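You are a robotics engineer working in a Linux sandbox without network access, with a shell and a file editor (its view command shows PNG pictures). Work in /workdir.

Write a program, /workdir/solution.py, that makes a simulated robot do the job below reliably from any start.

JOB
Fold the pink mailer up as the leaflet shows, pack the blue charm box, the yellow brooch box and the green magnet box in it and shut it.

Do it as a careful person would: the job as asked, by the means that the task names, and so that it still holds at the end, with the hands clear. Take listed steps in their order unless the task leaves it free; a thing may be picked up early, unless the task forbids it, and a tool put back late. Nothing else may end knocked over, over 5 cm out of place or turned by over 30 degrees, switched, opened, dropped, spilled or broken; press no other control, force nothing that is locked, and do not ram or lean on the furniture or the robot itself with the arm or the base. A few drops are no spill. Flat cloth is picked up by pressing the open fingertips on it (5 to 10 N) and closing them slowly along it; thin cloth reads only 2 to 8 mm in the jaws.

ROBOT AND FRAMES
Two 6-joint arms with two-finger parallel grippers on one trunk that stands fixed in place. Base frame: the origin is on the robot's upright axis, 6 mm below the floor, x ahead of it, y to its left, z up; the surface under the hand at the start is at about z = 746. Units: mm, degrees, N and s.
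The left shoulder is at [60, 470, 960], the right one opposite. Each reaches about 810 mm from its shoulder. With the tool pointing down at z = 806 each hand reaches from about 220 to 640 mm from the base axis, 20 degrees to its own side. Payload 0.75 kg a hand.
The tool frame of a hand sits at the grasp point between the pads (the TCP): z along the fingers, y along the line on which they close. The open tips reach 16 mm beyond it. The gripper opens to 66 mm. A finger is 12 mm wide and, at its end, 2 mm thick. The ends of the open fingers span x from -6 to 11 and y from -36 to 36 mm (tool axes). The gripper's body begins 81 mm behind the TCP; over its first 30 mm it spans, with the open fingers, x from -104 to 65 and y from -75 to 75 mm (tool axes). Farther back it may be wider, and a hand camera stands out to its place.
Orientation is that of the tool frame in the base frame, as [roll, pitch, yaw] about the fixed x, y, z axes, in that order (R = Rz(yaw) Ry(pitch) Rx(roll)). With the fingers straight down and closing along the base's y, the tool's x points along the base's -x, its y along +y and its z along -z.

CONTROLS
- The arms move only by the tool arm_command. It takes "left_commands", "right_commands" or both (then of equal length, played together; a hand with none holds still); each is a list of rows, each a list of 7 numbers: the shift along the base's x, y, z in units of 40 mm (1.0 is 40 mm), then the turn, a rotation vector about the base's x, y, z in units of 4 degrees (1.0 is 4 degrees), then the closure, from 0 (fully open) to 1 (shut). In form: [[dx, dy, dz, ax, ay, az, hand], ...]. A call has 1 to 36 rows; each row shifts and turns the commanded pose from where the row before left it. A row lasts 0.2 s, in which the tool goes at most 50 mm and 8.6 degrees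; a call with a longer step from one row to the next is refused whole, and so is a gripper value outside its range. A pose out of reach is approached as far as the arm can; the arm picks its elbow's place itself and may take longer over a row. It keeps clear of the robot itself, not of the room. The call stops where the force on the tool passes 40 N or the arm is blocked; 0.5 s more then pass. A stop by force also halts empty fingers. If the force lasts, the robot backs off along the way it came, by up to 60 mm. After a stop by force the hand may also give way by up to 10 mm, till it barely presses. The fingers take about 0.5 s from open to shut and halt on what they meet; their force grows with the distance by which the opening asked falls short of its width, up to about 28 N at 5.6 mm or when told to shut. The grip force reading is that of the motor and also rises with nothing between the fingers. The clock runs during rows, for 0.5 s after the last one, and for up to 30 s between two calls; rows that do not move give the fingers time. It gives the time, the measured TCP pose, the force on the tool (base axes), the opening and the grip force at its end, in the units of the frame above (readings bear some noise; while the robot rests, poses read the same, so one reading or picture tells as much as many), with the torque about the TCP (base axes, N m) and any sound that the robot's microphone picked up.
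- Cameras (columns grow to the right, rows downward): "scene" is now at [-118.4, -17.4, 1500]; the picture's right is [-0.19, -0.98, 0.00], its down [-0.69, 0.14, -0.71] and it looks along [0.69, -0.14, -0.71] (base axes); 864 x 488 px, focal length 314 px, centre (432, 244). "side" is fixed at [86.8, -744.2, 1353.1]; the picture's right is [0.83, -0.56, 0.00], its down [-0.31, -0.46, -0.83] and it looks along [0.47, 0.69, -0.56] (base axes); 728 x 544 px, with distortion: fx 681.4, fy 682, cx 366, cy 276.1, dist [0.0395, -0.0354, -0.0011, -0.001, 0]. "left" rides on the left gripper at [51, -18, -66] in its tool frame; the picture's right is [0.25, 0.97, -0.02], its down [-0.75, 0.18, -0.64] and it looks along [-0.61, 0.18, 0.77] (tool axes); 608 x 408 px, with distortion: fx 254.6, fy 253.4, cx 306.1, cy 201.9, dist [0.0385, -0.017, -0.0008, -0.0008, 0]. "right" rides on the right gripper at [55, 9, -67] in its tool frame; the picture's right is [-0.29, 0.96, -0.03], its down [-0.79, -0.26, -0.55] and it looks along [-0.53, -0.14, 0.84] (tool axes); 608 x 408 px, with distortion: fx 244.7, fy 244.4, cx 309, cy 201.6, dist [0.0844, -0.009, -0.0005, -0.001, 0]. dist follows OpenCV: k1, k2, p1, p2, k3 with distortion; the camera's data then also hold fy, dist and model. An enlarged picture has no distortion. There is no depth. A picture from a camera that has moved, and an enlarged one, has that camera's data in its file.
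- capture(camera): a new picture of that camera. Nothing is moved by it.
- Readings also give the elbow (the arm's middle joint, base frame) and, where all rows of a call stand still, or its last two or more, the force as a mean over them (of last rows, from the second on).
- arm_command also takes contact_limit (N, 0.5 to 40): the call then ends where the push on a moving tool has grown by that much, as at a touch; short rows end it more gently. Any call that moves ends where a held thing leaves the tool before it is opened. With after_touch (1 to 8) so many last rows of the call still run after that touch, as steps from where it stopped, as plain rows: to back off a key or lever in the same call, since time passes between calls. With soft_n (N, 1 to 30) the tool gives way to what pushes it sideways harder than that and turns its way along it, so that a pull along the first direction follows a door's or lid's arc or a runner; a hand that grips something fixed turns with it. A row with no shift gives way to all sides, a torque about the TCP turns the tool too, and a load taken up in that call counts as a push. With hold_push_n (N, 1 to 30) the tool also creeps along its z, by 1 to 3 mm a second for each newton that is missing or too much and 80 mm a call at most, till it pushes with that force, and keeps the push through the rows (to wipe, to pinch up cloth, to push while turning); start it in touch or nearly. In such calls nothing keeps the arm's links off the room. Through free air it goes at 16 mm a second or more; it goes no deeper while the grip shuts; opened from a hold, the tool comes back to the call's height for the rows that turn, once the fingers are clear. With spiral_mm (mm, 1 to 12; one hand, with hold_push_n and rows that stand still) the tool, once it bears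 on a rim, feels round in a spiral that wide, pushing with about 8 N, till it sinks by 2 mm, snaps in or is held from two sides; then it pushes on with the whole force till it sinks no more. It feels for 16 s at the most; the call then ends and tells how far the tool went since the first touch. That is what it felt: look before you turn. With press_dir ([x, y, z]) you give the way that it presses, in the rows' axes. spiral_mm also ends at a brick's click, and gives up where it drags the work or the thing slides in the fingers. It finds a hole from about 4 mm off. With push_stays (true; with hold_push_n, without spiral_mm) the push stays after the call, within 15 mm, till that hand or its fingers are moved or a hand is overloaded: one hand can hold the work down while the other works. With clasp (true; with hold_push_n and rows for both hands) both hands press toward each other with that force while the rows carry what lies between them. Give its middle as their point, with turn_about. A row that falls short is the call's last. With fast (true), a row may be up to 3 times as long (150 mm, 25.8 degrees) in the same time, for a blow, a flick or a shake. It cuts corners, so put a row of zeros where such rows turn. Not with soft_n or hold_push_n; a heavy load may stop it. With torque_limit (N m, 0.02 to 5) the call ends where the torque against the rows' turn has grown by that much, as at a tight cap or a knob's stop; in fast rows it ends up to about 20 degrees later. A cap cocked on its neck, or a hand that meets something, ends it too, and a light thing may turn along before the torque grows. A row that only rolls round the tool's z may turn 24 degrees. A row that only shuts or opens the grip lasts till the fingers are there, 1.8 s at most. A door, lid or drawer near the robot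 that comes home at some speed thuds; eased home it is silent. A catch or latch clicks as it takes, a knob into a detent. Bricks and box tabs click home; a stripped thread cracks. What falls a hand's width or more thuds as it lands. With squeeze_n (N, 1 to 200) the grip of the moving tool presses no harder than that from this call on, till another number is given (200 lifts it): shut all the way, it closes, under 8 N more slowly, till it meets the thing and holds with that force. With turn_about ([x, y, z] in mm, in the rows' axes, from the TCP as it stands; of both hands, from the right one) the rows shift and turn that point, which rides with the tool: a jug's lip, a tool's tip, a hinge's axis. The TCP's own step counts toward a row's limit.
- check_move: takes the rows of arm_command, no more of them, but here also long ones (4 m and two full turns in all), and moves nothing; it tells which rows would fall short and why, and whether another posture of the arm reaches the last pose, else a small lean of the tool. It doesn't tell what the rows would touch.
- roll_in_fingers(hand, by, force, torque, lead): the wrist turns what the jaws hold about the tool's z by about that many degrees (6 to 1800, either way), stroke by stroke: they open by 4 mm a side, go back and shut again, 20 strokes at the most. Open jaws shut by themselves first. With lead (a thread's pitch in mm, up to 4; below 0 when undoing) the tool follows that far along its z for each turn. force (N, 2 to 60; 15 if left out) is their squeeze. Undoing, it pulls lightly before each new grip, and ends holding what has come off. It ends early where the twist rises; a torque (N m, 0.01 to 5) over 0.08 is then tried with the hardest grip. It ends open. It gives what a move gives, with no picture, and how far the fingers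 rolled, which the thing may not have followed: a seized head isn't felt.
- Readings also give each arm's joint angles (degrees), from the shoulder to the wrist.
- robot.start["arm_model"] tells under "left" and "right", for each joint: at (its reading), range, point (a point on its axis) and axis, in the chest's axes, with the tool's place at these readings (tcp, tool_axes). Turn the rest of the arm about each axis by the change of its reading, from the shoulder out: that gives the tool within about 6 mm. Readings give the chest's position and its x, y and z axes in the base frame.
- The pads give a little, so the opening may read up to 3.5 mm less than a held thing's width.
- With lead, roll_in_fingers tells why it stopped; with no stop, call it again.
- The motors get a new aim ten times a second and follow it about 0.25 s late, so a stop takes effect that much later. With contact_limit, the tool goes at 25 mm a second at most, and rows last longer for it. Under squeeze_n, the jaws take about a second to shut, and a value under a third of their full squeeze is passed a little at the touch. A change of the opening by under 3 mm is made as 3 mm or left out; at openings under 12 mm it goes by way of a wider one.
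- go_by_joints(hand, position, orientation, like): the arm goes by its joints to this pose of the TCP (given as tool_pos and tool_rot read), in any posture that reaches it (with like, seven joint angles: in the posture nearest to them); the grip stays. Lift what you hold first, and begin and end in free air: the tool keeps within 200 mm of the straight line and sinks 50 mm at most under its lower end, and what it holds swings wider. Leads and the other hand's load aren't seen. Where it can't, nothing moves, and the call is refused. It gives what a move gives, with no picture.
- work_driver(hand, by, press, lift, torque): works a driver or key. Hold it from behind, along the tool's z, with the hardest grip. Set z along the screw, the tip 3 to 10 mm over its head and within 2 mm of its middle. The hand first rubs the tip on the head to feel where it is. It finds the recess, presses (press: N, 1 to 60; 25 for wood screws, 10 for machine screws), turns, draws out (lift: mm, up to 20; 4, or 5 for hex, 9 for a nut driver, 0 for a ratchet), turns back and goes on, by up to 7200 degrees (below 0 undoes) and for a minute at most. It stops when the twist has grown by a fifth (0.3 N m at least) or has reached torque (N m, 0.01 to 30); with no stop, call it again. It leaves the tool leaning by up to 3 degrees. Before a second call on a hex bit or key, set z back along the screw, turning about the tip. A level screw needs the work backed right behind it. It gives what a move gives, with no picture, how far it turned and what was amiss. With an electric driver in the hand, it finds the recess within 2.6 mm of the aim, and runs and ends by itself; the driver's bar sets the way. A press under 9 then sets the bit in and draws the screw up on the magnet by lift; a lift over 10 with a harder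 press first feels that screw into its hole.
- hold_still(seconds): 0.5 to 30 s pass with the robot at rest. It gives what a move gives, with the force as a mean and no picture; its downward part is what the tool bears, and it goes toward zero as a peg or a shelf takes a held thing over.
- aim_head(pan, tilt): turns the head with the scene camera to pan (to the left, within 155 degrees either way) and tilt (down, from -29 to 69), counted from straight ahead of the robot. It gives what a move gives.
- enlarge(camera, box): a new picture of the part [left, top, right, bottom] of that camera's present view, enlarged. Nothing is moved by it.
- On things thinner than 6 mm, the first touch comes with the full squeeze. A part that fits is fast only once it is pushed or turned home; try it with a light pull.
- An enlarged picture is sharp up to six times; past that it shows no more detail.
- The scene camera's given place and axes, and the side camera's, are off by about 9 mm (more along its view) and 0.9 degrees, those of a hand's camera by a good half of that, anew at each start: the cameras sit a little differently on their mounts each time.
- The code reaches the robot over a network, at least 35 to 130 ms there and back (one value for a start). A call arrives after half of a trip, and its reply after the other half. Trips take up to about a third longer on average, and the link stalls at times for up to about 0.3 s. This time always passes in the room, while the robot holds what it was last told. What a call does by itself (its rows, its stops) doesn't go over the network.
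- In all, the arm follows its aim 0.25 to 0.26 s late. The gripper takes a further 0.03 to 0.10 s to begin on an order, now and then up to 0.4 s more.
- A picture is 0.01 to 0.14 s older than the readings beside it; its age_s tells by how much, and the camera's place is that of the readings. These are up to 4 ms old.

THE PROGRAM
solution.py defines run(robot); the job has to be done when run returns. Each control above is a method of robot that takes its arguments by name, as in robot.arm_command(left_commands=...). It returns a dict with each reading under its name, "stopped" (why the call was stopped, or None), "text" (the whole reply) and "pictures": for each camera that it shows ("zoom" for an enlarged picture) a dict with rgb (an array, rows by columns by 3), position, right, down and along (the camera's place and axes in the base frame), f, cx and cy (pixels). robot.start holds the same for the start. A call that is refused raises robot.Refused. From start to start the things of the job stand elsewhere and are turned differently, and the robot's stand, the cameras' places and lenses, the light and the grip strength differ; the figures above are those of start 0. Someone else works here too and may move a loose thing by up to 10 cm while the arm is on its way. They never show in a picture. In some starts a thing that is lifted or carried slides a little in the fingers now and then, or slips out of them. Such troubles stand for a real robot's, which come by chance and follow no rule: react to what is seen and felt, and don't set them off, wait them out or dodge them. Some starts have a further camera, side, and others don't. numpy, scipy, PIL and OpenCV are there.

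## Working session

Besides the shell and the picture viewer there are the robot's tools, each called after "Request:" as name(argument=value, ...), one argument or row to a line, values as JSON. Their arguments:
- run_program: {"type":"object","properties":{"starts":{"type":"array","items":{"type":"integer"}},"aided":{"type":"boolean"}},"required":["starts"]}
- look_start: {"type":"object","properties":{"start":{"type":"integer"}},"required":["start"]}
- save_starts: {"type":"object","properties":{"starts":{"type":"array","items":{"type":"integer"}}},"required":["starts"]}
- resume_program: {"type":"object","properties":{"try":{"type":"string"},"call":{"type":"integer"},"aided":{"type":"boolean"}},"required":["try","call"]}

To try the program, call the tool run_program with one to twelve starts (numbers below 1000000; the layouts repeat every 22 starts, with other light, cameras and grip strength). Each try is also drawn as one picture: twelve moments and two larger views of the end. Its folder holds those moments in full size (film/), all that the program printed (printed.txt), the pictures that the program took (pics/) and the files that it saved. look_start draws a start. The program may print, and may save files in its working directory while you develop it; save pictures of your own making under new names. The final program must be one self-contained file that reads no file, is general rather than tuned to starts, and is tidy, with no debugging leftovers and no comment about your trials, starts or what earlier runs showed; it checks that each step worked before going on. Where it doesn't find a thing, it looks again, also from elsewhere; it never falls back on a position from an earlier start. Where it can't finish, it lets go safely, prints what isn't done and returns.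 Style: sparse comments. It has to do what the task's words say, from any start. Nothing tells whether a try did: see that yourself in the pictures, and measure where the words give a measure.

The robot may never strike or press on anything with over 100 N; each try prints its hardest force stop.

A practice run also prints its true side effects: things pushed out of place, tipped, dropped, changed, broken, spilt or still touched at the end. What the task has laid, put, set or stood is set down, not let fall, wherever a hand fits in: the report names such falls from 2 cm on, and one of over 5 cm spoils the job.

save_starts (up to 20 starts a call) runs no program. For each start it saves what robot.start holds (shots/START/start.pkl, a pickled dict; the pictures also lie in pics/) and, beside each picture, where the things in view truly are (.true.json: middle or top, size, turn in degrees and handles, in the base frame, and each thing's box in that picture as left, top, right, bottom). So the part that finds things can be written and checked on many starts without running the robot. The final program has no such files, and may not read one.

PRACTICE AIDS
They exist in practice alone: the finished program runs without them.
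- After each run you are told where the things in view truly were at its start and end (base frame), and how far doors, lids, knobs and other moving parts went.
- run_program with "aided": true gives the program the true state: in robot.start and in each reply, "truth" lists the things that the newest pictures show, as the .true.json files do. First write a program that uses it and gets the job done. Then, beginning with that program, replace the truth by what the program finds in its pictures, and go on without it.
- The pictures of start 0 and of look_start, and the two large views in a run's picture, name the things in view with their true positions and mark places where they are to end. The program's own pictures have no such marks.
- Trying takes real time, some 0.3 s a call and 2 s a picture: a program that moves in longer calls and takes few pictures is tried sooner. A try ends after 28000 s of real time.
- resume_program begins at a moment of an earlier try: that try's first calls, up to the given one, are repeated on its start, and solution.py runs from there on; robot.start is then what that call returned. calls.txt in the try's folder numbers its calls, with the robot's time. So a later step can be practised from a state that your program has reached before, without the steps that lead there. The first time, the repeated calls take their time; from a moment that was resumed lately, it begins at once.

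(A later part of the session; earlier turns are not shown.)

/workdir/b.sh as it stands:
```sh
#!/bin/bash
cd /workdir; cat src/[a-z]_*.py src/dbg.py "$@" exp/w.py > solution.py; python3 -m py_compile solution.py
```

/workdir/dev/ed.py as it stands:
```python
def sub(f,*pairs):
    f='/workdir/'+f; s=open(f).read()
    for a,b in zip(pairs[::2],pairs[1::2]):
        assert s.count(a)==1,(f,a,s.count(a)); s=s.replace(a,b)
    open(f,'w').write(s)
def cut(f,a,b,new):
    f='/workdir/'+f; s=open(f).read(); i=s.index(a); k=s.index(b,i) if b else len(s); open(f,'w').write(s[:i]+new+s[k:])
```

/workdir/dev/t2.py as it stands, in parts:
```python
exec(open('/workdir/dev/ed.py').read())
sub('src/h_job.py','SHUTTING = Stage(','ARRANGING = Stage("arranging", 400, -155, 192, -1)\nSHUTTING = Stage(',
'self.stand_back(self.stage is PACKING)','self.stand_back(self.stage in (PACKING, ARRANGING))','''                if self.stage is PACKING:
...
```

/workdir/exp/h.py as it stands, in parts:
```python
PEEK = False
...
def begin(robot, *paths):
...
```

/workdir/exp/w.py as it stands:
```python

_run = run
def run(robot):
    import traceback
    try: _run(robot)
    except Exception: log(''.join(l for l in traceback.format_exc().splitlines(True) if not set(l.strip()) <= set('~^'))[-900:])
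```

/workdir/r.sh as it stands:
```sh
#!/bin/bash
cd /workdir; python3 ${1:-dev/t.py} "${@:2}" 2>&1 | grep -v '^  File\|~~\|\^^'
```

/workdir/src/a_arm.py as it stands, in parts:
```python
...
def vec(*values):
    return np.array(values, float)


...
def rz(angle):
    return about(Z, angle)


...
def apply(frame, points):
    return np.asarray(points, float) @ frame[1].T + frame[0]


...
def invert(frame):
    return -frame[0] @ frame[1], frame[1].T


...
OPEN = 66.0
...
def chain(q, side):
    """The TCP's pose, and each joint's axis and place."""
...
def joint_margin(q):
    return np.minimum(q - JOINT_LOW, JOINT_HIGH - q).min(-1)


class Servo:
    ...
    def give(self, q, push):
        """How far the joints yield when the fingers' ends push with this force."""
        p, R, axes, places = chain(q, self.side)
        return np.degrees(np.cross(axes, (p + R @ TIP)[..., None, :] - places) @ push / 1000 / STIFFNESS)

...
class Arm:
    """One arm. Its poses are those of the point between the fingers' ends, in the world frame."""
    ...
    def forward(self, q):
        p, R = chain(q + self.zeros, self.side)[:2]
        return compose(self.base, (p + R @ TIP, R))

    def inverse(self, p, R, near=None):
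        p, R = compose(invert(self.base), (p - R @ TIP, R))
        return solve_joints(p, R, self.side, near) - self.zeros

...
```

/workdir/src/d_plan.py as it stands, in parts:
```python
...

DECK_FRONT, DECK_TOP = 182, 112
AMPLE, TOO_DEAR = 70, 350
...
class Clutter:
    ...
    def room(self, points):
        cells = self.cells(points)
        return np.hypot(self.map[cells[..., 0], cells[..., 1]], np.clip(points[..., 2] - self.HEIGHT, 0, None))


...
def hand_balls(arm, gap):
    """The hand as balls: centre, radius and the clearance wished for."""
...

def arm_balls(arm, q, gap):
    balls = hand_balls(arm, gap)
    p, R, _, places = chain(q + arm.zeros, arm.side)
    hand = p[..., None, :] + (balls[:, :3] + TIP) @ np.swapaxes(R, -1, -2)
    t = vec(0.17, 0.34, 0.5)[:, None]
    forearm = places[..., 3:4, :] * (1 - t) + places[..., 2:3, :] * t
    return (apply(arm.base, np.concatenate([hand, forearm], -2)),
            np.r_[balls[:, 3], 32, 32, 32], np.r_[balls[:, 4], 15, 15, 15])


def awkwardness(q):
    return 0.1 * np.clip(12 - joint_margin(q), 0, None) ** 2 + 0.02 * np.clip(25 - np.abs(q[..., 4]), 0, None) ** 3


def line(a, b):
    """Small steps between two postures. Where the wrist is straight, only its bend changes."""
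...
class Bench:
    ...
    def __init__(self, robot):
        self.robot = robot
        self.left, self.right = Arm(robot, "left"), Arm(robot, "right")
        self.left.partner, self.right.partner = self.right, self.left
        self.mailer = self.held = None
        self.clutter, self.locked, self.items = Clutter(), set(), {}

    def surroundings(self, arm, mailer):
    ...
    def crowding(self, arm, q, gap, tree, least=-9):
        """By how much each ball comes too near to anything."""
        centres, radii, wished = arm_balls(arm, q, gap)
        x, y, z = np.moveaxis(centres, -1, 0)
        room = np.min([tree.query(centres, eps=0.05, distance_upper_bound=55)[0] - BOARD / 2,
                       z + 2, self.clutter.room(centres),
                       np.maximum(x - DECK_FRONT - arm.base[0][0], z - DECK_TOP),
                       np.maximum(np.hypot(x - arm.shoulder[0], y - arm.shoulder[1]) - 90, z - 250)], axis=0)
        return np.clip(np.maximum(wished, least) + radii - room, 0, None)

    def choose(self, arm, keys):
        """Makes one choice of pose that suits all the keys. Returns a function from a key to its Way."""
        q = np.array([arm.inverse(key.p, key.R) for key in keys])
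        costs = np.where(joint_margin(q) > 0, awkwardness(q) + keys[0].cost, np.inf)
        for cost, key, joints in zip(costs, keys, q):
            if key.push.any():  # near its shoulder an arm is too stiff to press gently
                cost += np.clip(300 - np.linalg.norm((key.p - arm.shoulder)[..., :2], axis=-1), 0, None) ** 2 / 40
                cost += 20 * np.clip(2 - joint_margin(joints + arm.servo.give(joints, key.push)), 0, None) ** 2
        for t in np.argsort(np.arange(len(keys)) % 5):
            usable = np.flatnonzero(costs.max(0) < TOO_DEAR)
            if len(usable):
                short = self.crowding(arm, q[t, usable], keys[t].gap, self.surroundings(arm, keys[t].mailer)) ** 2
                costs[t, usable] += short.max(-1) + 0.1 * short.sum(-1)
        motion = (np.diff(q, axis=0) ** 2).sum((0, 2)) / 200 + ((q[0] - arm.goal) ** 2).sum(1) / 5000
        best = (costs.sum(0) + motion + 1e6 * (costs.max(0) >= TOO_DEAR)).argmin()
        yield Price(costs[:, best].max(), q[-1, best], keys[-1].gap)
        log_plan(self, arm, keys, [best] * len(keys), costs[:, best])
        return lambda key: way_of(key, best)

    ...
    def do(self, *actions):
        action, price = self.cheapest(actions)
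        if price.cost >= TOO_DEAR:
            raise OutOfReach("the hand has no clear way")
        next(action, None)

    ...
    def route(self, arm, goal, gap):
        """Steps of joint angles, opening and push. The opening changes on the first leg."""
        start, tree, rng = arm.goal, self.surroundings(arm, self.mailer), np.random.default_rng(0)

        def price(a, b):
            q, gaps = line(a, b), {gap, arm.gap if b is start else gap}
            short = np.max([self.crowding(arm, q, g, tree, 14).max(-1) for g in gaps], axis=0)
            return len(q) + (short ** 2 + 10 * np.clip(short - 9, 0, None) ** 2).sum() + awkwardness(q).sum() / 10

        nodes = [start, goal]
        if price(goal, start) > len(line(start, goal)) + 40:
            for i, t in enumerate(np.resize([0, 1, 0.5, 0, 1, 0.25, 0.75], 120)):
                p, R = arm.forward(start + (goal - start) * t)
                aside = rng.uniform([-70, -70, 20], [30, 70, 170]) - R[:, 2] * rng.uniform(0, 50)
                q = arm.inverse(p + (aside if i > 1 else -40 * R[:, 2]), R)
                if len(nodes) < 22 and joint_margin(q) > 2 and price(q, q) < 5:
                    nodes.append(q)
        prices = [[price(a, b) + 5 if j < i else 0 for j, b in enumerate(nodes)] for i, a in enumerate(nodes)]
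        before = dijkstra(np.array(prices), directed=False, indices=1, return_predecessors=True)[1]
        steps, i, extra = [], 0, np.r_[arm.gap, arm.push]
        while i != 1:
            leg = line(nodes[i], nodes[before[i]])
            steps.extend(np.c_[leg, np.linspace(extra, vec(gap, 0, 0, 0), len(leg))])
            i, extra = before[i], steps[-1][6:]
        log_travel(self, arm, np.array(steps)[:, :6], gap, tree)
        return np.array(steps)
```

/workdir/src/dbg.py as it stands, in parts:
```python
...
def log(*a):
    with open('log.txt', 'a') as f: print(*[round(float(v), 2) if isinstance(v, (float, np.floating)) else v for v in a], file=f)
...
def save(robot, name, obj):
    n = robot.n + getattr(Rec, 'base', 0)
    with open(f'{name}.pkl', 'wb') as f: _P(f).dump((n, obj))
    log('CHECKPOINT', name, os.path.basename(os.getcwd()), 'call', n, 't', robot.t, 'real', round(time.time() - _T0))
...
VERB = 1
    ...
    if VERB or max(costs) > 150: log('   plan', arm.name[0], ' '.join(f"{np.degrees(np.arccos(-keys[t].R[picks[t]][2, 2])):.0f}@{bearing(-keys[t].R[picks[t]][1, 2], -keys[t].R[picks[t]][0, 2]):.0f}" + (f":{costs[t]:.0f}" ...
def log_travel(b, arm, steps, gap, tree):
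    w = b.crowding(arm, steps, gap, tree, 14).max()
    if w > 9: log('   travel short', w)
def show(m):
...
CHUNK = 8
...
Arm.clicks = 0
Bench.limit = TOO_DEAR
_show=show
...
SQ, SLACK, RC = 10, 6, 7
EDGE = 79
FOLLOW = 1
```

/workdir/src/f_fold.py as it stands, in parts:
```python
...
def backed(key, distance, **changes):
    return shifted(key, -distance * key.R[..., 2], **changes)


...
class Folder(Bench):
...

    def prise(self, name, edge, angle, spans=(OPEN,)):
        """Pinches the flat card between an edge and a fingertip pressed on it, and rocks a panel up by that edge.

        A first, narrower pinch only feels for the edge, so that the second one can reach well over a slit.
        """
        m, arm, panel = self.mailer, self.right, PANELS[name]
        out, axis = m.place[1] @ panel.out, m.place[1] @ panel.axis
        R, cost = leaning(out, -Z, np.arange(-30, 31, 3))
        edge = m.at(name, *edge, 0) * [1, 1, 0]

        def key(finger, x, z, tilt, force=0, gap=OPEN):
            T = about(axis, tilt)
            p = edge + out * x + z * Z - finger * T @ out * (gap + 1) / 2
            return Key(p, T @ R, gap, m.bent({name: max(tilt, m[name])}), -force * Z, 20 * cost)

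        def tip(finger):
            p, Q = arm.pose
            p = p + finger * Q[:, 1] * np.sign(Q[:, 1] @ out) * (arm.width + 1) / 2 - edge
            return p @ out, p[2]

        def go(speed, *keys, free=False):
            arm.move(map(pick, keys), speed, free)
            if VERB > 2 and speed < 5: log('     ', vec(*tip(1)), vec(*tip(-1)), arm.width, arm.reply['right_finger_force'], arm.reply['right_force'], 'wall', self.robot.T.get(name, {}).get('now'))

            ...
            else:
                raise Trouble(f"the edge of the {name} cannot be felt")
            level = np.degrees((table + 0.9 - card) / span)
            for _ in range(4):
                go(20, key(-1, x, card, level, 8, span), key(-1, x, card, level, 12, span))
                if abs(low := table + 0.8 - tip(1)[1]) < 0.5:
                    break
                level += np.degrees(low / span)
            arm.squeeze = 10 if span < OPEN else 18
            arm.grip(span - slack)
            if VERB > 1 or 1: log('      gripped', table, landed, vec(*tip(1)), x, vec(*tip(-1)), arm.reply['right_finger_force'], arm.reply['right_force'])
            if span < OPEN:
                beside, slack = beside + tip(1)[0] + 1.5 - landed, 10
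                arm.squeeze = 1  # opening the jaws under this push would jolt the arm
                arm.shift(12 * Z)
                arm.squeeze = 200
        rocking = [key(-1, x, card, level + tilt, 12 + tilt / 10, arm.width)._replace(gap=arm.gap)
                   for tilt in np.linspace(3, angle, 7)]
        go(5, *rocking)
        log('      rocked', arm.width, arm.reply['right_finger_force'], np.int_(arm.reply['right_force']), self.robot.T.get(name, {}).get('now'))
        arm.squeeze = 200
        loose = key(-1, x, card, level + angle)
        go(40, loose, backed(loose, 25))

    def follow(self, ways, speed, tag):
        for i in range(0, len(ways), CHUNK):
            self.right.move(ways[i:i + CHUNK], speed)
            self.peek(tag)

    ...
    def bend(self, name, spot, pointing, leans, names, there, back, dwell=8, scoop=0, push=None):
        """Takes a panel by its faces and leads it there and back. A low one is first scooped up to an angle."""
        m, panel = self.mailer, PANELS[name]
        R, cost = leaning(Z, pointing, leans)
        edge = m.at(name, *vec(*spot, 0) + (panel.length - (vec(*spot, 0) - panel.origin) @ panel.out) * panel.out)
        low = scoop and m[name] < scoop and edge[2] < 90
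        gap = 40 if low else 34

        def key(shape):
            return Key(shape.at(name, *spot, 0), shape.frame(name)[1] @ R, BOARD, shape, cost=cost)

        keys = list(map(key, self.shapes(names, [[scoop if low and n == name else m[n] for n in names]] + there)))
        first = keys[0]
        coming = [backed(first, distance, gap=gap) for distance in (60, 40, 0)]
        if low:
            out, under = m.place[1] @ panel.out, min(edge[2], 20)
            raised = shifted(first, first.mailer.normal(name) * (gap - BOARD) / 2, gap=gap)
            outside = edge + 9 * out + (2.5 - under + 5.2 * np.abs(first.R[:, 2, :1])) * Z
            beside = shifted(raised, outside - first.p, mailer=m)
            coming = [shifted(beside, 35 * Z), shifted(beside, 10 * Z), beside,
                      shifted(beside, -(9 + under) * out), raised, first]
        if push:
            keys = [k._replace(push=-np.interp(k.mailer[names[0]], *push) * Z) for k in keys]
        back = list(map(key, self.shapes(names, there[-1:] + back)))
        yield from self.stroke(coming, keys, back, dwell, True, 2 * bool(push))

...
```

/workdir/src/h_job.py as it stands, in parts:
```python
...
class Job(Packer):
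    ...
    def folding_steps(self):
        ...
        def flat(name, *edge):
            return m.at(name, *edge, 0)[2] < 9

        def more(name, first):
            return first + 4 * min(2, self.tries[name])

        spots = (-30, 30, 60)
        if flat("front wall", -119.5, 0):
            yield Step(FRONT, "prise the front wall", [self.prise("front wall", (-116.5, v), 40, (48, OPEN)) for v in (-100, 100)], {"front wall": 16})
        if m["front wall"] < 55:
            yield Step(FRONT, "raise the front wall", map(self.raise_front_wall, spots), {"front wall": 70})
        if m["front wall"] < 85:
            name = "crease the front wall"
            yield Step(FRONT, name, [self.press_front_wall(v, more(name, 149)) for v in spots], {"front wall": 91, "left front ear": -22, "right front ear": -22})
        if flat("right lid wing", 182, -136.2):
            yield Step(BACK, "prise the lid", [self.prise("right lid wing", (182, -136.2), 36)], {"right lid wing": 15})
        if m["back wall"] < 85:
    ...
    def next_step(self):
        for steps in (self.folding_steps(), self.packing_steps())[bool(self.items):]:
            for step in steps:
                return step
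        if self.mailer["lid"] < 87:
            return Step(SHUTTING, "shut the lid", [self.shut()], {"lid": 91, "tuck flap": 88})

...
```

View /workdir/pics/s.png

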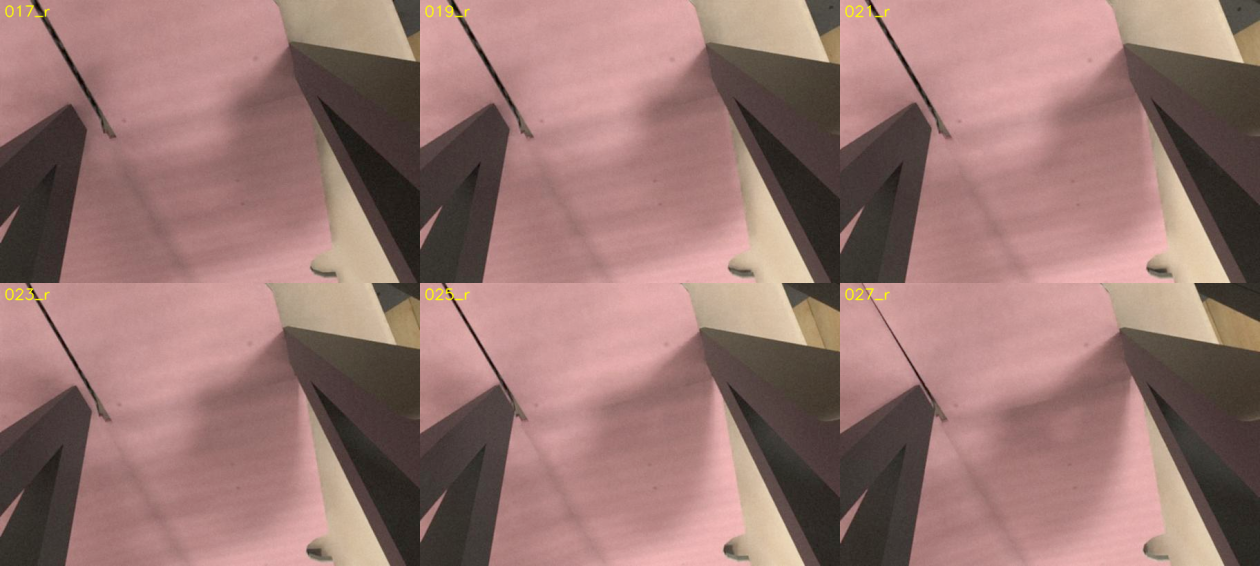

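```bash
cd /workdir && cat > dev/t.py <<'E'
from ed import *
sub('src/f_fold.py','''        rocking = [key(-1, x, card, level + tilt, 12 + tilt / 10, arm.width)._replace(gap=arm.gap)
                   for tilt in np.linspace(3, angle, 7)]
        go(5, *rocking)
''','''        tighter = 4 * (len(spans) > 1)  # once it has risen, the slit's far side stops the creeping finger
        go(5, *(key(-1, x, card, level + tilt, 12 + tilt / 10, arm.width)._replace(gap=arm.gap - tighter * (tilt > 6))
                for tilt in np.linspace(3, angle, 7)))
''','(2.5 - under +','(5 - under +')
sub('src/d_plan.py','''DECK_FRONT, DECK_TOP = 182, 112''','''DECK_FRONT, DECK_TOP = 182, 850  # base frame''',
'''def arm_balls(arm, q, gap):
    balls = hand_balls(arm, gap)
    p, R, _, places = chain(q + arm.zeros, arm.side)
''','''def arm_balls(arm, q, gap):
    balls = hand_balls(arm, gap)
    p, R, _, places = chain(q + arm.zeros, arm.side)
''','''def awkwardness(q):
    return 0.1 * np.clip''','''def deck_room(arm, points):
    x, _, z = np.moveaxis(apply(invert(arm.base), points), -1, 0)
    return np.maximum(x - DECK_FRONT, z - DECK_TOP)


def awkwardness(q):
    return 0.25 * np.clip''',
'''                       z + 2, self.clutter.room(centres),
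                       np.maximum(x - DECK_FRONT - arm.base[0][0], z - DECK_TOP),
''','''                       z + 2, self.clutter.room(centres), deck_room(arm, centres),
''',
'''        costs = np.where(joint_margin(q) > 0, awkwardness(q) + keys[0].cost, np.inf)
        for cost, key, joints in zip(costs, keys, q):
            if key.push.any():  # near its shoulder an arm is too stiff to press gently
                cost += np.clip(300 - np.linalg.norm((key.p - arm.shoulder)[..., :2], axis=-1), 0, None) ** 2 / 40
                cost += 20 * np.clip(2 - joint_margin(joints + arm.servo.give(joints, key.push)), 0, None) ** 2
''','''        jumps = np.abs(np.diff(q, axis=0)).max((0, 2))
        costs = np.where((joint_margin(q) > self.spare) & (jumps < 100), awkwardness(q) + keys[0].cost, np.inf)
        for cost, key, joints in zip(costs, keys, q):
            if key.push.any():  # near its shoulder an arm is too stiff to press gently
                cost += np.clip(300 - np.linalg.norm((key.p - arm.shoulder)[..., :2], axis=-1), 0, None) ** 2 / 40
                command = joints + arm.servo.give(joints, key.push)
                centres, radii, _ = arm_balls(arm, command - arm.zeros, key.gap)
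                cost += 20 * np.clip(2 - joint_margin(command), 0, None) ** 2
                cost += 2 * np.clip(16 - (deck_room(arm, centres) - radii).min(-1), 0, None) ** 2
''','''        self.mailer = self.held = None
''','''        self.mailer = self.held = None
        self.spare = 0  # degrees that a plan has to keep from the joints' ends
''')
cut('src/d_plan.py','''        nodes = [start, goal]
''','''        log_travel(''','''        nodes, prices, tight = [start, goal], np.zeros((0, 0)), None
        for count in (2, 20, 32, 44):
            for i, t in enumerate(np.resize([0, 1, 0.5, 0, 1, 0.25, 0.75], 120)):
                if len(nodes) >= count:
                    break
                if count == 20:
                    p, R = arm.forward(start + (goal - start) * t)
                    aside = rng.uniform([-70, -70, 20], [30, 70, 170]) * (i > 1) - R[:, 2] * rng.uniform(20, 50)
                else:
                    (p, R), aside = arm.forward(tight), rng.uniform([-70, -70, -40], [70, 70, 90])
                q = arm.inverse(p + aside, R)
                if joint_margin(q) > 0 and shortage(q, q).max() < 3:
                    nodes.append(q)
            known, prices = len(prices), np.pad(prices, (0, len(nodes) - len(prices)))
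            for i in range(known, len(nodes)):
                prices[i, :i] = [price(nodes[i], b) for b in nodes[:i]]
            before = dijkstra(prices, directed=False, indices=1, return_predecessors=True)[1]
            steps, i, extra = [], 0, np.r_[arm.gap, arm.push]
            while i != 1:
                leg = line(nodes[i], nodes[before[i]])
                steps.extend(np.c_[leg, np.linspace(extra, vec(gap, 0, 0, 0), len(leg))])
                i, extra = before[i], steps[-1][6:]
            steps = np.array(steps)
            short = self.crowding(arm, steps[:, :6], gap, tree, 14).max(-1)
            tight = steps[short.argmax(), :6]
            if short.max() < max(short[0], short[-1], 2) + 2:
                break
''')
sub('src/d_plan.py','''        def price(a, b):
            q, gaps = line(a, b), {gap, arm.gap if b is start else gap}
            short = np.max([self.crowding(arm, q, g, tree, 14).max(-1) for g in gaps], axis=0)
            return len(q) + (short ** 2 + 10 * np.clip(short - 9, 0, None) ** 2).sum() + awkwardness(q).sum() / 10
''','''        def shortage(a, b):
            gaps = {gap, arm.gap if b is start else gap}
            return np.max([self.crowding(arm, line(a, b), g, tree, 14).max(-1) for g in gaps], axis=0)

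        def price(a, b):
            short = shortage(a, b)
            return 5 + (1 + 2 * short ** 2 + 20 * np.clip(short - 6, 0, None) ** 2 + awkwardness(line(a, b)) / 20).sum()
''','''        log_travel(self, arm, np.array(steps)[:, :6], gap, tree)
        return np.array(steps)''','''        log_travel(self, arm, steps[:, :6], gap, tree)
        return steps''')
sub('src/dbg.py','''    w = b.crowding(arm, steps, gap, tree, 14).max()
    if w > 9: log('   travel short', w)''','''    w = b.crowding(arm, steps, gap, tree, 14).max(-1)
    if w.max() > 8: log('   travel short', np.int_([w[0], w.max(), w[-1]]), w.argmax(), len(w))''','Bench.limit = TOO_DEAR','Bench.spare = 0')
E
./r.sh; time ./r.sh dev/sim.py 080_start46/c317 080_start50/c207 080_start47/c369 080_start47/c588 | grep -v "  move"
cat > exp/e1.py <<'E'
def run(robot):
    global CHUNK, VERB, PEEK; VERB = 1; CHUNK = 99
    j = begin(robot, '080_start53/c66'); R = j.robot
    old = Arm.move
    def move(arm, path, speed=60, free=False):
        path = list(path)
        if speed != 5: return old(arm, path, speed, free)
        def tell():
            im = R.enlarge(camera='right', box=[180, 130, 440, 304])['pictures']['zoom']['rgb']; Image.fromarray(im).save(f's{R.n:03d}_r.jpg')
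            p, Q = arm.pose; t = sorted([p + s * Q[:, 1] * (arm.width + 1) / 2 for s in (1, -1)], key=lambda a: a[0]); T = R.T
            log(apply(invert(j.mailer.place), t)[:, ::2].ravel(), arm.gap, arm.width, arm.reply['right_finger_force'], np.int_(arm.reply['right_force']), [T.get(n, {}).get('now') for n in ('front wall', 'right front ear', 'right outer wall')])
        tell()
        for w in path: old(arm, [w], speed); tell()
    Arm.move = move
    j.do(*j.next_step().actions)
E
./b.sh exp/h.py exp/e1.py
```

```text
080_start46/c317 fold the left back ear (406,-159) y-167 lid=-52 tuck=-5 Lfe=-15 Lbe=-42 Lo=3 Li=14 Lw=-2
   plan r 50@-119:35 50@-119:33 50@-88 50@-43 50@-9 50@3:52[14/21 fing(470,-234,77)] 51@-8 51@-28
080_start50/c207 fold the right back ear (401,-253) y-8 lid=-49 tuck=2 Lfe=-12 Lbe=-43 Lt=3 Li=-3 Lw=5 Rfe=-13 Rbe=-42 Ro=3 Rt=-3 Ri=17 Rw=3
   plan r 46@-55 46@-55 45@-66:27 45@-76 45@-107 45@-128 46@-131 46@-124
080_start47/c369 fold the tuck flap (398,-109) y-153 lid=-52 tuck=-9 Lw=89 Rw=90
   plan r 76@-90:117 76@-90:89 63@-78 62@-53 72@-39:244[13/21 fing(363,-219,156)] 65@-46:26 61@-57
   travel short [ 0 12 12] 49 50
080_start47/c588 shut the lid (397,-196) y180 lid=-52 tuck=60 Lw=88 Rw=90
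Traceback (most recent call last):
ck.OutOfReach: the hand has no clear way
real	0m3.188s
user	0m3.209s
sys	0m0.097s
```

Request:
resume_program(
  try="080_start53",
  call=66,
  aided=true,
)

```text
start 53: the program ran to its end; ended at 199 s after 32 calls; force stops 0; side effects: mailer right front ear is still touched; mailer right side is still touched; mailer left roll is still touched; mailer left inner is still touched; picture: runs/084_start53/film.png
truly, at the start (base frame, mm): pink mailer middle [449.0, -196.0, 747.0], turned -124.0 degrees; blue charm box middle [423.0, 126.0, 759.0], turned -150.0 degrees; pink mailer inside top [453.0, -198.0, 749.0], turned -124.0 degrees; yellow brooch box middle [387.0, 268.0, 759.0], turned -67.0 degrees; green magnet box middle [423.0, 197.0, 759.0], turned 13.0 degrees; pink mailer front wall middle [377.0, -147.0, 747.0], turned to 0.0 degrees (shut 90.0, open 0.0); pink mailer right front ear middle [313.0, -243.0, 747.0], turned to -0.0 degrees (shut 90.0, open 0.0); pink mailer left front ear middle [441.0, -52.0, 747.0], turned to -0.0 degrees (shut 90.0, open 0.0); pink mailer right outer wall middle [380.0, -300.0, 747.0], turned to -0.0 degrees (shut 90.0, open 0.0); pink mailer left outer wall middle [519.0, -92.0, 747.0], turned to -0.0 degrees (shut 90.0, open 0.0); pink mailer right wall top middle [360.0, -329.0, 747.0], turned to 0.0 degrees (shut 90.0, open 0.0); white order tray middle [409.0, 194.0, 752.0], turned -154.0 degrees; pink mailer left wall top middle [538.0, -63.0, 747.0], turned to 0.0 degrees (shut 90.0, open 0.0); pink mailer back wall middle [523.0, -245.0, 747.0], turned to -0.0 degrees (shut 90.0, open 0.0); pink mailer right inner wall middle [341.0, -357.0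, 747.0], turned to 0.0 degrees (shut 90.0, open 0.0); pink mailer right back ear middle [457.0, -340.0, 747.0], turned to 0.0 degrees (shut 90.0, open 0.0)
truly, at the end (base frame, mm): pink mailer middle [453.0, -216.0, 757.0], turned -104.0 degrees; blue charm box middle [423.0, 126.0, 759.0], turned -150.0 degrees; pink mailer inside top [457.0, -216.0, 758.0], turned -104.0 degrees; yellow brooch box middle [387.0, 268.0, 759.0], turned -67.0 degrees; green magnet box middle [423.0, 197.0, 759.0], turned 13.0 degrees; pink mailer left inner wall middle [499.0, -27.0, 747.0], turned to 0.6 degrees (shut 90.0, open 0.0); pink mailer right front ear middle [344.0, -306.0, 776.0], turned to -5.4 degrees (shut 90.0, open 0.0); pink mailer left wall top middle [491.0, -61.0, 747.0], turned to 1.3 degrees (shut 90.0, open 0.0); pink mailer left outer wall middle [483.0, -94.0, 748.0], turned to 2.6 degrees (shut 90.0, open 0.0); pink mailer right outer wall middle [424.0, -337.0, 760.0], turned to -10.6 degrees (shut 90.0, open 0.0); pink mailer front wall middle [371.0, -195.0, 770.0], turned to 25.6 degrees (shut 90.0, open 0.0); pink mailer left front ear middle [399.0, -83.0, 761.0], turned to 0.0 degrees (shut 90.0, open 0.0); pink mailer right wall top middle [416.0, -370.0, 757.0], turned to 1.3 degrees (shut 90.0, open 0.0); pink mailer left back ear middle [565.0, -125.0, 749.0], turned to 1.9 degrees (shut 90.0, open 0.0); pink mailer right inner wall middle [408.0, -403.0, 754.0], turned to 1.3 degrees (shut 90.0, open 0.0); pink mailer right back ear middle [510.0, -347.0, 765.0], turned to 0.0 degrees (shut 90.0, open 0.0)
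truly, parts that move: pink mailer front wall turns from 90 (shut) to 0 (open) degrees: 0 at the start, 0 to 36.8 on the way, 25.6 at the end; pink mailer right front ear turns from 90 (shut) to 0 (open) degrees: -0 at the start, -5.4 to 2.5 on the way, -5.4 at the end; pink mailer left front ear turns from 90 (shut) to 0 (open) degrees: -0 at the start, -0 to -0 on the way, 0 at the end; pink mailer right outer wall turns from 90 (shut) to 0 (open) degrees: -0 at the start, -10.6 to -0 on the way, -10.6 at the end; pink mailer left outer wall turns from 90 (shut) to 0 (open) degrees: -0 at the start, -0 to 2.6 on the way, 2.6 at the end; pink mailer right wall top turns from 90 (shut) to 0 (open) degrees: 0 at the start, 0 to 1.3 on the way, 1.3 at the end; pink mailer left wall top turns from 90 (shut) to 0 (open) degrees: 0 at the start, -0.2 to 1.3 on the way, 1.3 at the end; pink mailer back wall turns from 90 (shut) to 0 (open) degrees: -0 at the start, -0 to -0 on the way, -0 at the end
```

```bash
cd /workdir; grep -v "^  File\|^    [a-z]" runs/$(ls runs | sort | tail -1)/log.txt
```

```text
   plan r 7@162 7@162 40@-18 40@-18 27@-18 13@-18 0@-180
      gripped -0.32 4.96 [1.8 0.4] -43.91 [-43.5   2.1] 9.1 [2.8, -1.4, 17.5]
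      gripped -0.56 2.89 [1.2 0. ] -63.59 [-63.1   2.1] 15.0 [4.5, 1.2, 25.0]
[-117.7    0.   -53.4    2.1] 56.0 63.3 15.0 [ 4  1 25] [0.0, 0.0, -0.0]
[-117.8    3.7  -55.5    2.4] 56.0 61.4 13.0 [-10  -4  19] [3.1, 0.5, 0.0]
[-116.8   10.2  -57.3    2.2] 52.67 59.1 16.0 [-10  -2  20] [9.5, 0.8, 0.0]
[-115.7   16.1  -58.2    2.2] 52.67 58.2 14.6 [-13  -3  21] [15.1, 2.5, 0.0]
[-114.3   20.3  -60.9    0.5] 52.67 55.9 15.8 [-14  -1  20] [19.3, -1.6, -0.0]
[-112.1   25.6  -61.2    0.7] 52.67 55.6 15.3 [-15  -2  19] [24.8, -1.9, -0.0]
[-109.3   31.   -61.3    1. ] 52.67 55.6 15.2 [-16  -3  24] [30.5, -2.3, -0.0]
[-105.6   36.3  -61.2    1.2] 52.67 55.6 15.0 [-20  -2  25] [36.8, -2.9, -0.0]
      rocked 55.6 15.0 [-20  -2  25] 36.8
```

```bash
cd /workdir && grep -il "notch" -r . --include=*.py --include=*.txt --include=*.md | head; grep -h -o 'prise([^)]*front wall[^)]*)[^)]*)' runs/*/solution.py | sort | uniq -c | sort -k1 -n | tail -12; grep -h -i "notch" -r runs --include=solution.py | sort | uniq -c | cut -c1-200 | head -5
```

```text
      1 prise('front wall', (-116, -102) if ear else (-119.5, -30)
      1 prise('front wall', (-116.5, -100), a, beside)
      1 prise('front wall', (-119.5, -30), 11)
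      1 prise('front wall', (-119.5, -30), 40)
      1 prise('front wall', (-119.5, -30), a, beside)
      1 prise('front wall',(-119.5,35),30 if b < 5 else 42)
      2 prise("front wall", (-116.5, -100), 40, (48,)
      2 prise('front wall',(-119.5,-30),40)
      2 prise('front wall',(-119.5,0),40)
      7 prise("front wall", (-116.5, v), 40)
     12 prise("front wall", (-119.5, v), 40)
     38 prise("front wall", (-116.5, v), 40, (48, OPEN)
```

```bash
cd /workdir && cat > dev/t.py <<'E'
from ed import *
cut('src/f_fold.py','''        tighter = 4 *''','''    def follow(''','''        gap = arm.gap - 4 * (len(spans) > 1)  # once it has risen, the slit's far side stops the creeping finger
        rocking = [key(-1, x, card, level + tilt, PUSH, arm.width)._replace(gap=gap if tilt > 6 else arm.gap)
                   for tilt in np.linspace(3, angle, 7)]
        go(5, *rocking)
        log('      rocked', arm.width, arm.reply['right_finger_force'], np.int_(arm.reply['right_force']), self.robot.T.get(name, {}).get('now'))
        go(20, key(-1, x, card, level + angle - 18, 4, arm.width)._replace(gap=gap))
        arm.squeeze = 200
        loose = key(-1, tip(-1)[0], card + 1, level + angle - 18)
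        go(20, loose, backed(loose, 25))

''')
sub('src/dbg.py','EDGE = 79','EDGE = 79; PUSH = 14')
sub('exp/e1.py',"if speed != 5: return old(arm, path, speed, free)","if speed != 5 and not on: return old(arm, path, speed, free)\n        on.append(1)","    old = Arm.move","    old = Arm.move; on = []","        tell()\n        for","        for","'right outer wall')])","'right outer wall')], T['pink mailer']['centre'])")
E
./r.sh; ./b.sh exp/h.py exp/e1.py
```

```text
(no output)
```

Request:
resume_program(
  try="080_start53",
  call=66,
  aided=true,
)

```text
start 53: the program ran to its end; ended at 203 s after 36 calls; force stops 0; side effects: mailer right front ear is still touched; mailer right side is still touched; mailer left roll is still touched; mailer left inner is still touched; picture: runs/085_start53/film.png
truly, at the start (base frame, mm): pink mailer middle [449.0, -196.0, 747.0], turned -124.0 degrees; blue charm box middle [423.0, 126.0, 759.0], turned -150.0 degrees; pink mailer inside top [453.0, -198.0, 749.0], turned -124.0 degrees; yellow brooch box middle [387.0, 268.0, 759.0], turned -67.0 degrees; green magnet box middle [423.0, 197.0, 759.0], turned 13.0 degrees; pink mailer front wall middle [377.0, -147.0, 747.0], turned to 0.0 degrees (shut 90.0, open 0.0); pink mailer right front ear middle [313.0, -243.0, 747.0], turned to -0.0 degrees (shut 90.0, open 0.0); pink mailer left front ear middle [441.0, -52.0, 747.0], turned to -0.0 degrees (shut 90.0, open 0.0); pink mailer right outer wall middle [380.0, -300.0, 747.0], turned to -0.0 degrees (shut 90.0, open 0.0); pink mailer left outer wall middle [519.0, -92.0, 747.0], turned to -0.0 degrees (shut 90.0, open 0.0); pink mailer right wall top middle [360.0, -329.0,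 747.0], turned to 0.0 degrees (shut 90.0, open 0.0); white order tray middle [409.0, 194.0, 752.0], turned -154.0 degrees; pink mailer left wall top middle [538.0, -63.0, 747.0], turned to 0.0 degrees (shut 90.0, open 0.0); pink mailer back wall middle [523.0, -245.0, 747.0], turned to -0.0 degrees (shut 90.0, open 0.0); pink mailer right inner wall middle [341.0, -357.0, 747.0], turned to 0.0 degrees (shut 90.0, open 0.0); pink mailer right back ear middle [457.0, -340.0, 747.0], turned to 0.0 degrees (shut 90.0, open 0.0)
truly, at the end (base frame, mm): pink mailer middle [448.0, -214.0, 761.0], turned -105.0 degrees; blue charm box middle [423.0, 126.0, 759.0], turned -150.0 degrees; pink mailer inside top [452.0, -215.0, 762.0], turned -105.0 degrees; yellow brooch box middle [387.0, 268.0, 759.0], turned -67.0 degrees; green magnet box middle [423.0, 197.0, 759.0], turned 13.0 degrees; pink mailer left inner wall middle [498.0, -27.0, 747.0], turned to 1.6 degrees (shut 90.0, open 0.0); pink mailer right front ear middle [335.0, -302.0, 774.0], turned to -0.1 degrees (shut 90.0, open 0.0); pink mailer left wall top middle [490.0, -60.0, 747.0], turned to 2.3 degrees (shut 90.0, open 0.0); pink mailer left outer wall middle [481.0, -94.0, 750.0], turned to 1.6 degrees (shut 90.0, open 0.0); pink mailer right outer wall middle [416.0, -334.0, 772.0], turned to -1.6 degrees (shut 90.0, open 0.0); pink mailer front wall middle [364.0, -191.0, 763.0], turned to 3.2 degrees (shut 90.0, open 0.0); pink mailer left front ear middle [394.0, -81.0, 751.0], turned to 0.0 degrees (shut 90.0, open 0.0); pink mailer right wall top middle [407.0, -368.0, 775.0], turned to 0.3 degrees (shut 90.0, open 0.0); pink mailer left back ear middle [562.0, -126.0, 750.0], turned to 0.3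 degrees (shut 90.0, open 0.0); pink mailer right inner wall middle [398.0, -401.0, 777.0], turned to -0.0 degrees (shut 90.0, open 0.0); pink mailer right back ear middle [502.0, -347.0, 772.0], turned to 0.0 degrees (shut 90.0, open 0.0)
truly, parts that move: pink mailer front wall turns from 90 (shut) to 0 (open) degrees: 0 at the start, 0 to 15.4 on the way, 3.2 at the end; pink mailer right front ear turns from 90 (shut) to 0 (open) degrees: -0 at the start, -0.1 to 3.3 on the way, -0.1 at the end; pink mailer left front ear turns from 90 (shut) to 0 (open) degrees: -0 at the start, -0 to -0 on the way, 0 at the end; pink mailer right outer wall turns from 90 (shut) to 0 (open) degrees: -0 at the start, -1.6 to -0 on the way, -1.6 at the end; pink mailer left outer wall turns from 90 (shut) to 0 (open) degrees: -0 at the start, -0 to 1.6 on the way, 1.6 at the end; pink mailer right wall top turns from 90 (shut) to 0 (open) degrees: 0 at the start, 0 to 0.3 on the way, 0.3 at the end; pink mailer left wall top turns from 90 (shut) to 0 (open) degrees: 0 at the start, -0.2 to 2.3 on the way, 2.3 at the end; pink mailer back wall turns from 90 (shut) to 0 (open) degrees: -0 at the start, -0 to -0 on the way, -0 at the end
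```

```bash
cd /workdir; grep -v "^  File\|^    [a-z]" runs/$(ls runs | sort | tail -1)/log.txt
```

```text
   plan r 7@162 7@162 40@-18 40@-18 27@-18 13@-18 0@-180
      gripped -0.42 5.2 [1.5 0.4] -43.68 [-43.4   2.2] 8.5 [3.8, -1.1, 18.7]
      gripped -0.54 1.41 [0.9 0.1] -65.13 [-64.2   2. ] 15.7 [1.2, 1.6, 22.4]
[-117.1    3.8  -54.     2.3] 56.0 62.1 16.0 [-9 -4 21] [3.1, 0.3, -0.0] [441.0, -214.0, 747.0]
[-116.5   10.6  -54.4    2.3] 52.66 61.6 15.2 [-8 -2 20] [9.7, 0.8, 0.0] [441.0, -214.0, 747.0]
[-115.2   16.5  -56.2    2.2] 52.66 59.7 16.1 [-13  -4  20] [15.4, 2.8, 0.0] [441.0, -214.0, 747.0]
[-108.7   18.7  -59.8    0.9] 52.66 51.0 0.1 [-9 -1 16] [3.5, 0.7, -0.0] [441.0, -214.0, 747.0]
[-106.5   23.9  -60.     1.3] 52.66 50.8 0.2 [-10  -1  17] [3.5, 1.4, -0.0] [441.0, -214.0, 747.0]
[-103.6   28.9  -60.1    1.6] 52.66 50.4 0.2 [-12  -2  16] [3.5, 2.4, -0.0] [441.0, -214.0, 747.0]
[-100.3   33.7  -60.2    2. ] 52.66 50.2 0.1 [-13   0  17] [3.5, 3.3, -0.0] [441.0, -214.0, 747.0]
      rocked 50.2 0.1 [-13   0  17] 3.5
[-103.2   20.4  -54.3    1.6] 52.66 51.4 0.0 [4 3 0] [3.2, 1.4, -0.0] [445.0, -215.0, 747.0]
[-113.6   26.6  -50.7    3.7] 66.0 66.0 0.1 [11  2 -5] [3.2, 0.7, -0.6] [448.0, -215.0, 749.0]
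[-112.1   49.   -49.8   25.1] 66.0 65.7 0.1 [-4  0 -7] [3.2, -0.1, -1.6] [448.0, -214.0, 761.0]
```

```bash
cd /workdir && cat > dev/t.py <<'E'
from ed import *
cut('src/f_fold.py','''        gap = arm.gap - 4 *''','''    def follow(''','''        go(5, *(key(-1, x, card, level + tilt, PUSH, arm.width)._replace(gap=arm.gap) for tilt in np.linspace(3, angle, 7)))
        log('      rocked', arm.width, arm.reply['right_finger_force'], np.int_(arm.reply['right_force']), self.robot.T.get(name, {}).get('now'))
        arm.squeeze = 200
        loose = key(-1, x, card, level + angle)
        go(40, loose, backed(loose, 25))

''')
sub('src/f_fold.py','spans=(OPEN,)):','spans=(OPEN,), skew=0):','out, axis = m.place[1] @ panel.out, m.place[1] @ panel.axis','out, axis = (m.place[1] @ rz(skew) @ v for v in (panel.out, panel.axis))',
'arm.squeeze = 10 if span < OPEN else 18','arm.squeeze = 10 if span < OPEN else SQ')
sub('src/h_job.py','''[self.prise("front wall", (-116.5, v), 40, (48, OPEN)) for v in (-100, 100)]''','''[self.prise("front wall", (-117.5, 101 * s), 40, (48, OPEN), 8 * s) for s in (-1, 1)]''')
sub('src/dbg.py','PUSH = 14','PUSH = 18; SQ = 13')
E
./r.sh; ./b.sh exp/h.py exp/e1.py
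```

```text
(no output)
```

Request:
resume_program(
  try="080_start53",
  call=66,
  aided=true,
)

```text
start 53: the program ran to its end; ended at 210 s after 38 calls; force stops 0; side effects: mailer left roll is still touched; mailer left inner is still touched; picture: runs/086_start53/film.png
truly, at the start (base frame, mm): pink mailer middle [449.0, -196.0, 747.0], turned -124.0 degrees; blue charm box middle [423.0, 126.0, 759.0], turned -150.0 degrees; pink mailer inside top [453.0, -198.0, 749.0], turned -124.0 degrees; yellow brooch box middle [387.0, 268.0, 759.0], turned -67.0 degrees; green magnet box middle [423.0, 197.0, 759.0], turned 13.0 degrees; pink mailer front wall middle [377.0, -147.0, 747.0], turned to 0.0 degrees (shut 90.0, open 0.0); pink mailer right front ear middle [313.0, -243.0, 747.0], turned to -0.0 degrees (shut 90.0, open 0.0); pink mailer left front ear middle [441.0, -52.0, 747.0], turned to -0.0 degrees (shut 90.0, open 0.0); pink mailer right outer wall middle [380.0, -300.0, 747.0], turned to -0.0 degrees (shut 90.0, open 0.0); pink mailer left outer wall middle [519.0, -92.0, 747.0], turned to -0.0 degrees (shut 90.0, open 0.0); pink mailer right wall top middle [360.0, -329.0, 747.0], turned to 0.0 degrees (shut 90.0, open 0.0); white order tray middle [409.0, 194.0, 752.0], turned -154.0 degrees; pink mailer left wall top middle [538.0, -63.0, 747.0], turned to 0.0 degrees (shut 90.0, open 0.0); pink mailer back wall middle [523.0, -245.0, 747.0], turned to -0.0 degrees (shut 90.0, open 0.0); pink mailer right inner wall middle [341.0, -357.0, 747.0], turned to 0.0 degrees (shut 90.0, open 0.0); pink mailer right back ear middle [457.0, -340.0, 747.0], turned to 0.0 degrees (shut 90.0, open 0.0)
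truly, at the end (base frame, mm): pink mailer middle [441.0, -214.0, 747.0], turned -107.0 degrees; blue charm box middle [423.0, 126.0, 759.0], turned -150.0 degrees; pink mailer inside top [445.0, -215.0, 749.0], turned -107.0 degrees; yellow brooch box middle [387.0, 268.0, 759.0], turned -67.0 degrees; green magnet box middle [423.0, 197.0, 759.0], turned 13.0 degrees; pink mailer left inner wall middle [498.0, -28.0, 747.0], turned to 0.2 degrees (shut 90.0, open 0.0); pink mailer left wall top middle [488.0, -61.0, 747.0], turned to -0.2 degrees (shut 90.0, open 0.0); pink mailer right front ear middle [324.0, -298.0, 748.0], turned to 0.8 degrees (shut 90.0, open 0.0); pink mailer left outer wall middle [478.0, -94.0, 747.0], turned to -0.0 degrees (shut 90.0, open 0.0); pink mailer right outer wall middle [404.0, -333.0, 747.0], turned to 0.0 degrees (shut 90.0, open 0.0); pink mailer right wall top middle [394.0, -367.0, 747.0], turned to 0.3 degrees (shut 90.0, open 0.0); pink mailer left front ear middle [392.0, -78.0, 747.0], turned to 0.0 degrees (shut 90.0, open 0.0); pink mailer right inner wall middle [384.0, -399.0, 747.0], turned to -0.0 degrees (shut 90.0, open 0.0); pink mailer left back ear middle [557.0, -129.0, 747.0], turned to 0.0 degrees (shut 90.0, open 0.0); pink mailer front wall middle [357.0, -188.0, 747.0], turned to 0.0 degrees (shut 90.0, open 0.0); pink mailer right back ear middle [490.0, -349.0, 747.0], turned to 0.0 degrees (shut 90.0, open 0.0)
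truly, parts that move: pink mailer front wall turns from 90 (shut) to 0 (open) degrees: 0 at the start, 0 to 9.2 on the way, 0 at the end; pink mailer right front ear turns from 90 (shut) to 0 (open) degrees: -0 at the start, -0 to 3.4 on the way, 0.8 at the end; pink mailer left front ear turns from 90 (shut) to 0 (open) degrees: -0 at the start, -0 to -0 on the way, 0 at the end; pink mailer right outer wall turns from 90 (shut) to 0 (open) degrees: -0 at the start, -0 to -0 on the way, 0 at the end; pink mailer left outer wall turns from 90 (shut) to 0 (open) degrees: -0 at the start, -0.1 to -0 on the way, -0 at the end; pink mailer right wall top turns from 90 (shut) to 0 (open) degrees: 0 at the start, 0 to 0.3 on the way, 0.3 at the end; pink mailer left wall top turns from 90 (shut) to 0 (open) degrees: 0 at the start, -0.2 to 0 on the way, -0.2 at the end; pink mailer back wall turns from 90 (shut) to 0 (open) degrees: -0 at the start, -0 to -0 on the way, -0 at the end
```

```bash
cd /workdir; grep -v "^  File\|^    [a-z]" runs/$(ls runs | sort | tail -1)/log.txt
```

```text
   plan r 7@154 7@154 40@-26 40@-26 27@-26 13@-26 0@-180
      gripped -0.33 5.92 [0.9 0.3] -45.09 [-44.8   2.1] 8.8 [3.8, -1.1, 19.1]
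      gripped -0.46 2.71 [0.8 0.4] -64.2 [-63.9   2.2] 11.8 [-0.1, -1.7, 18.4]
[-118.4    3.8  -54.7    2.1] 56.0 63.4 11.4 [-6 -3 22] [3.1, 0.3, -0.0] [441.0, -214.0, 747.0]
[-117.5   10.5  -54.6    2.1] 56.0 63.1 12.3 [-9 -5 25] [9.2, 3.4, -0.0] [441.0, -214.0, 747.0]
[-110.    15.4  -55.2    2.2] 56.0 55.9 0.1 [-6 -5 23] [0.0, 0.8, -0.0] [441.0, -214.0, 747.0]
[-107.7   20.8  -55.2    2.1] 56.0 55.2 0.0 [-8 -4 24] [0.0, 0.8, -0.0] [441.0, -214.0, 747.0]
[-105.    26.5  -55.1    2.3] 56.0 55.0 0.0 [-9 -4 22] [0.0, 0.8, -0.0] [441.0, -214.0, 747.0]
[-101.5   31.4  -54.8    2.6] 56.0 54.3 0.0 [-9 -4 25] [0.0, 0.8, -0.0] [441.0, -214.0, 747.0]
[-98.   36.4 -54.7   2.9] 56.0 54.1 0.1 [-10  -3  24] [0.0, 0.8, -0.0] [441.0, -214.0, 747.0]
      rocked 54.1 0.1 [-10  -3  24] 0.0
[-105.2   45.7  -53.4    4. ] 66.0 65.9 0.0 [-4  0 -3] [0.0, 0.8, 0.0] [441.0, -214.0, 747.0]
[-90.9  62.5 -39.3  20.6] 66.0 65.9 0.0 [-2  0 -6] [0.0, 0.8, 0.0] [441.0, -214.0, 747.0]
```

```bash
cd /workdir && sed -i 's/PUSH = 18; SQ = 13/PUSH = 21; SQ = 19/' src/dbg.py; ./b.sh exp/h.py exp/e1.py
```

```text
(no output)
```

Request:
resume_program(
  try="080_start53",
  call=66,
  aided=true,
)

```text
start 53: the program ran to its end; ended at 208 s after 39 calls; force stops 0; side effects: mailer left roll is still touched; mailer left inner is still touched; picture: runs/087_start53/film.png
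truly, at the start (base frame, mm): pink mailer middle [449.0, -196.0, 747.0], turned -124.0 degrees; blue charm box middle [423.0, 126.0, 759.0], turned -150.0 degrees; pink mailer inside top [453.0, -198.0, 749.0], turned -124.0 degrees; yellow brooch box middle [387.0, 268.0, 759.0], turned -67.0 degrees; green magnet box middle [423.0, 197.0, 759.0], turned 13.0 degrees; pink mailer front wall middle [377.0, -147.0, 747.0], turned to 0.0 degrees (shut 90.0, open 0.0); pink mailer right front ear middle [313.0, -243.0, 747.0], turned to -0.0 degrees (shut 90.0, open 0.0); pink mailer left front ear middle [441.0, -52.0, 747.0], turned to -0.0 degrees (shut 90.0, open 0.0); pink mailer right outer wall middle [380.0, -300.0, 747.0], turned to -0.0 degrees (shut 90.0, open 0.0); pink mailer left outer wall middle [519.0, -92.0, 747.0], turned to -0.0 degrees (shut 90.0, open 0.0); pink mailer right wall top middle [360.0, -329.0, 747.0], turned to 0.0 degrees (shut 90.0, open 0.0); white order tray middle [409.0, 194.0, 752.0], turned -154.0 degrees; pink mailer left wall top middle [538.0, -63.0, 747.0], turned to 0.0 degrees (shut 90.0, open 0.0); pink mailer back wall middle [523.0, -245.0, 747.0], turned to -0.0 degrees (shut 90.0, open 0.0); pink mailer right inner wall middle [341.0, -357.0, 747.0], turned to 0.0 degrees (shut 90.0, open 0.0); pink mailer right back ear middle [457.0, -340.0, 747.0], turned to 0.0 degrees (shut 90.0, open 0.0)
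truly, at the end (base frame, mm): pink mailer middle [441.0, -214.0, 747.0], turned -107.0 degrees; blue charm box middle [423.0, 126.0, 759.0], turned -150.0 degrees; pink mailer inside top [445.0, -215.0, 749.0], turned -107.0 degrees; yellow brooch box middle [387.0, 268.0, 759.0], turned -67.0 degrees; green magnet box middle [423.0, 197.0, 759.0], turned 13.0 degrees; pink mailer left inner wall middle [498.0, -28.0, 747.0], turned to 0.2 degrees (shut 90.0, open 0.0); pink mailer left wall top middle [488.0, -61.0, 747.0], turned to -0.2 degrees (shut 90.0, open 0.0); pink mailer right front ear middle [325.0, -298.0, 748.0], turned to 1.0 degrees (shut 90.0, open 0.0); pink mailer left outer wall middle [478.0, -94.0, 747.0], turned to -0.1 degrees (shut 90.0, open 0.0); pink mailer right outer wall middle [405.0, -333.0, 747.0], turned to 0.0 degrees (shut 90.0, open 0.0); pink mailer right wall top middle [394.0, -367.0, 747.0], turned to 0.3 degrees (shut 90.0, open 0.0); pink mailer left front ear middle [392.0, -78.0, 747.0], turned to 0.0 degrees (shut 90.0, open 0.0); pink mailer right inner wall middle [384.0, -399.0, 747.0], turned to -0.0 degrees (shut 90.0, open 0.0); pink mailer left back ear middle [558.0, -129.0, 747.0], turned to 0.0 degrees (shut 90.0, open 0.0); pink mailer front wall middle [357.0, -188.0, 747.0], turned to 0.0 degrees (shut 90.0, open 0.0); pink mailer right back ear middle [490.0, -349.0, 747.0], turned to 0.0 degrees (shut 90.0, open 0.0)
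truly, parts that move: pink mailer front wall turns from 90 (shut) to 0 (open) degrees: 0 at the start, 0 to 3.1 on the way, 0 at the end; pink mailer right front ear turns from 90 (shut) to 0 (open) degrees: -0 at the start, -0 to 1 on the way, 1 at the end; pink mailer left front ear turns from 90 (shut) to 0 (open) degrees: -0 at the start, -0 to -0 on the way, 0 at the end; pink mailer right outer wall turns from 90 (shut) to 0 (open) degrees: -0 at the start, -0 to -0 on the way, 0 at the end; pink mailer left outer wall turns from 90 (shut) to 0 (open) degrees: -0 at the start, -0.1 to -0 on the way, -0.1 at the end; pink mailer right wall top turns from 90 (shut) to 0 (open) degrees: 0 at the start, 0 to 0.3 on the way, 0.3 at the end; pink mailer left wall top turns from 90 (shut) to 0 (open) degrees: 0 at the start, -0.2 to 0 on the way, -0.2 at the end; pink mailer back wall turns from 90 (shut) to 0 (open) degrees: -0 at the start, -0 to -0 on the way, -0 at the end
```

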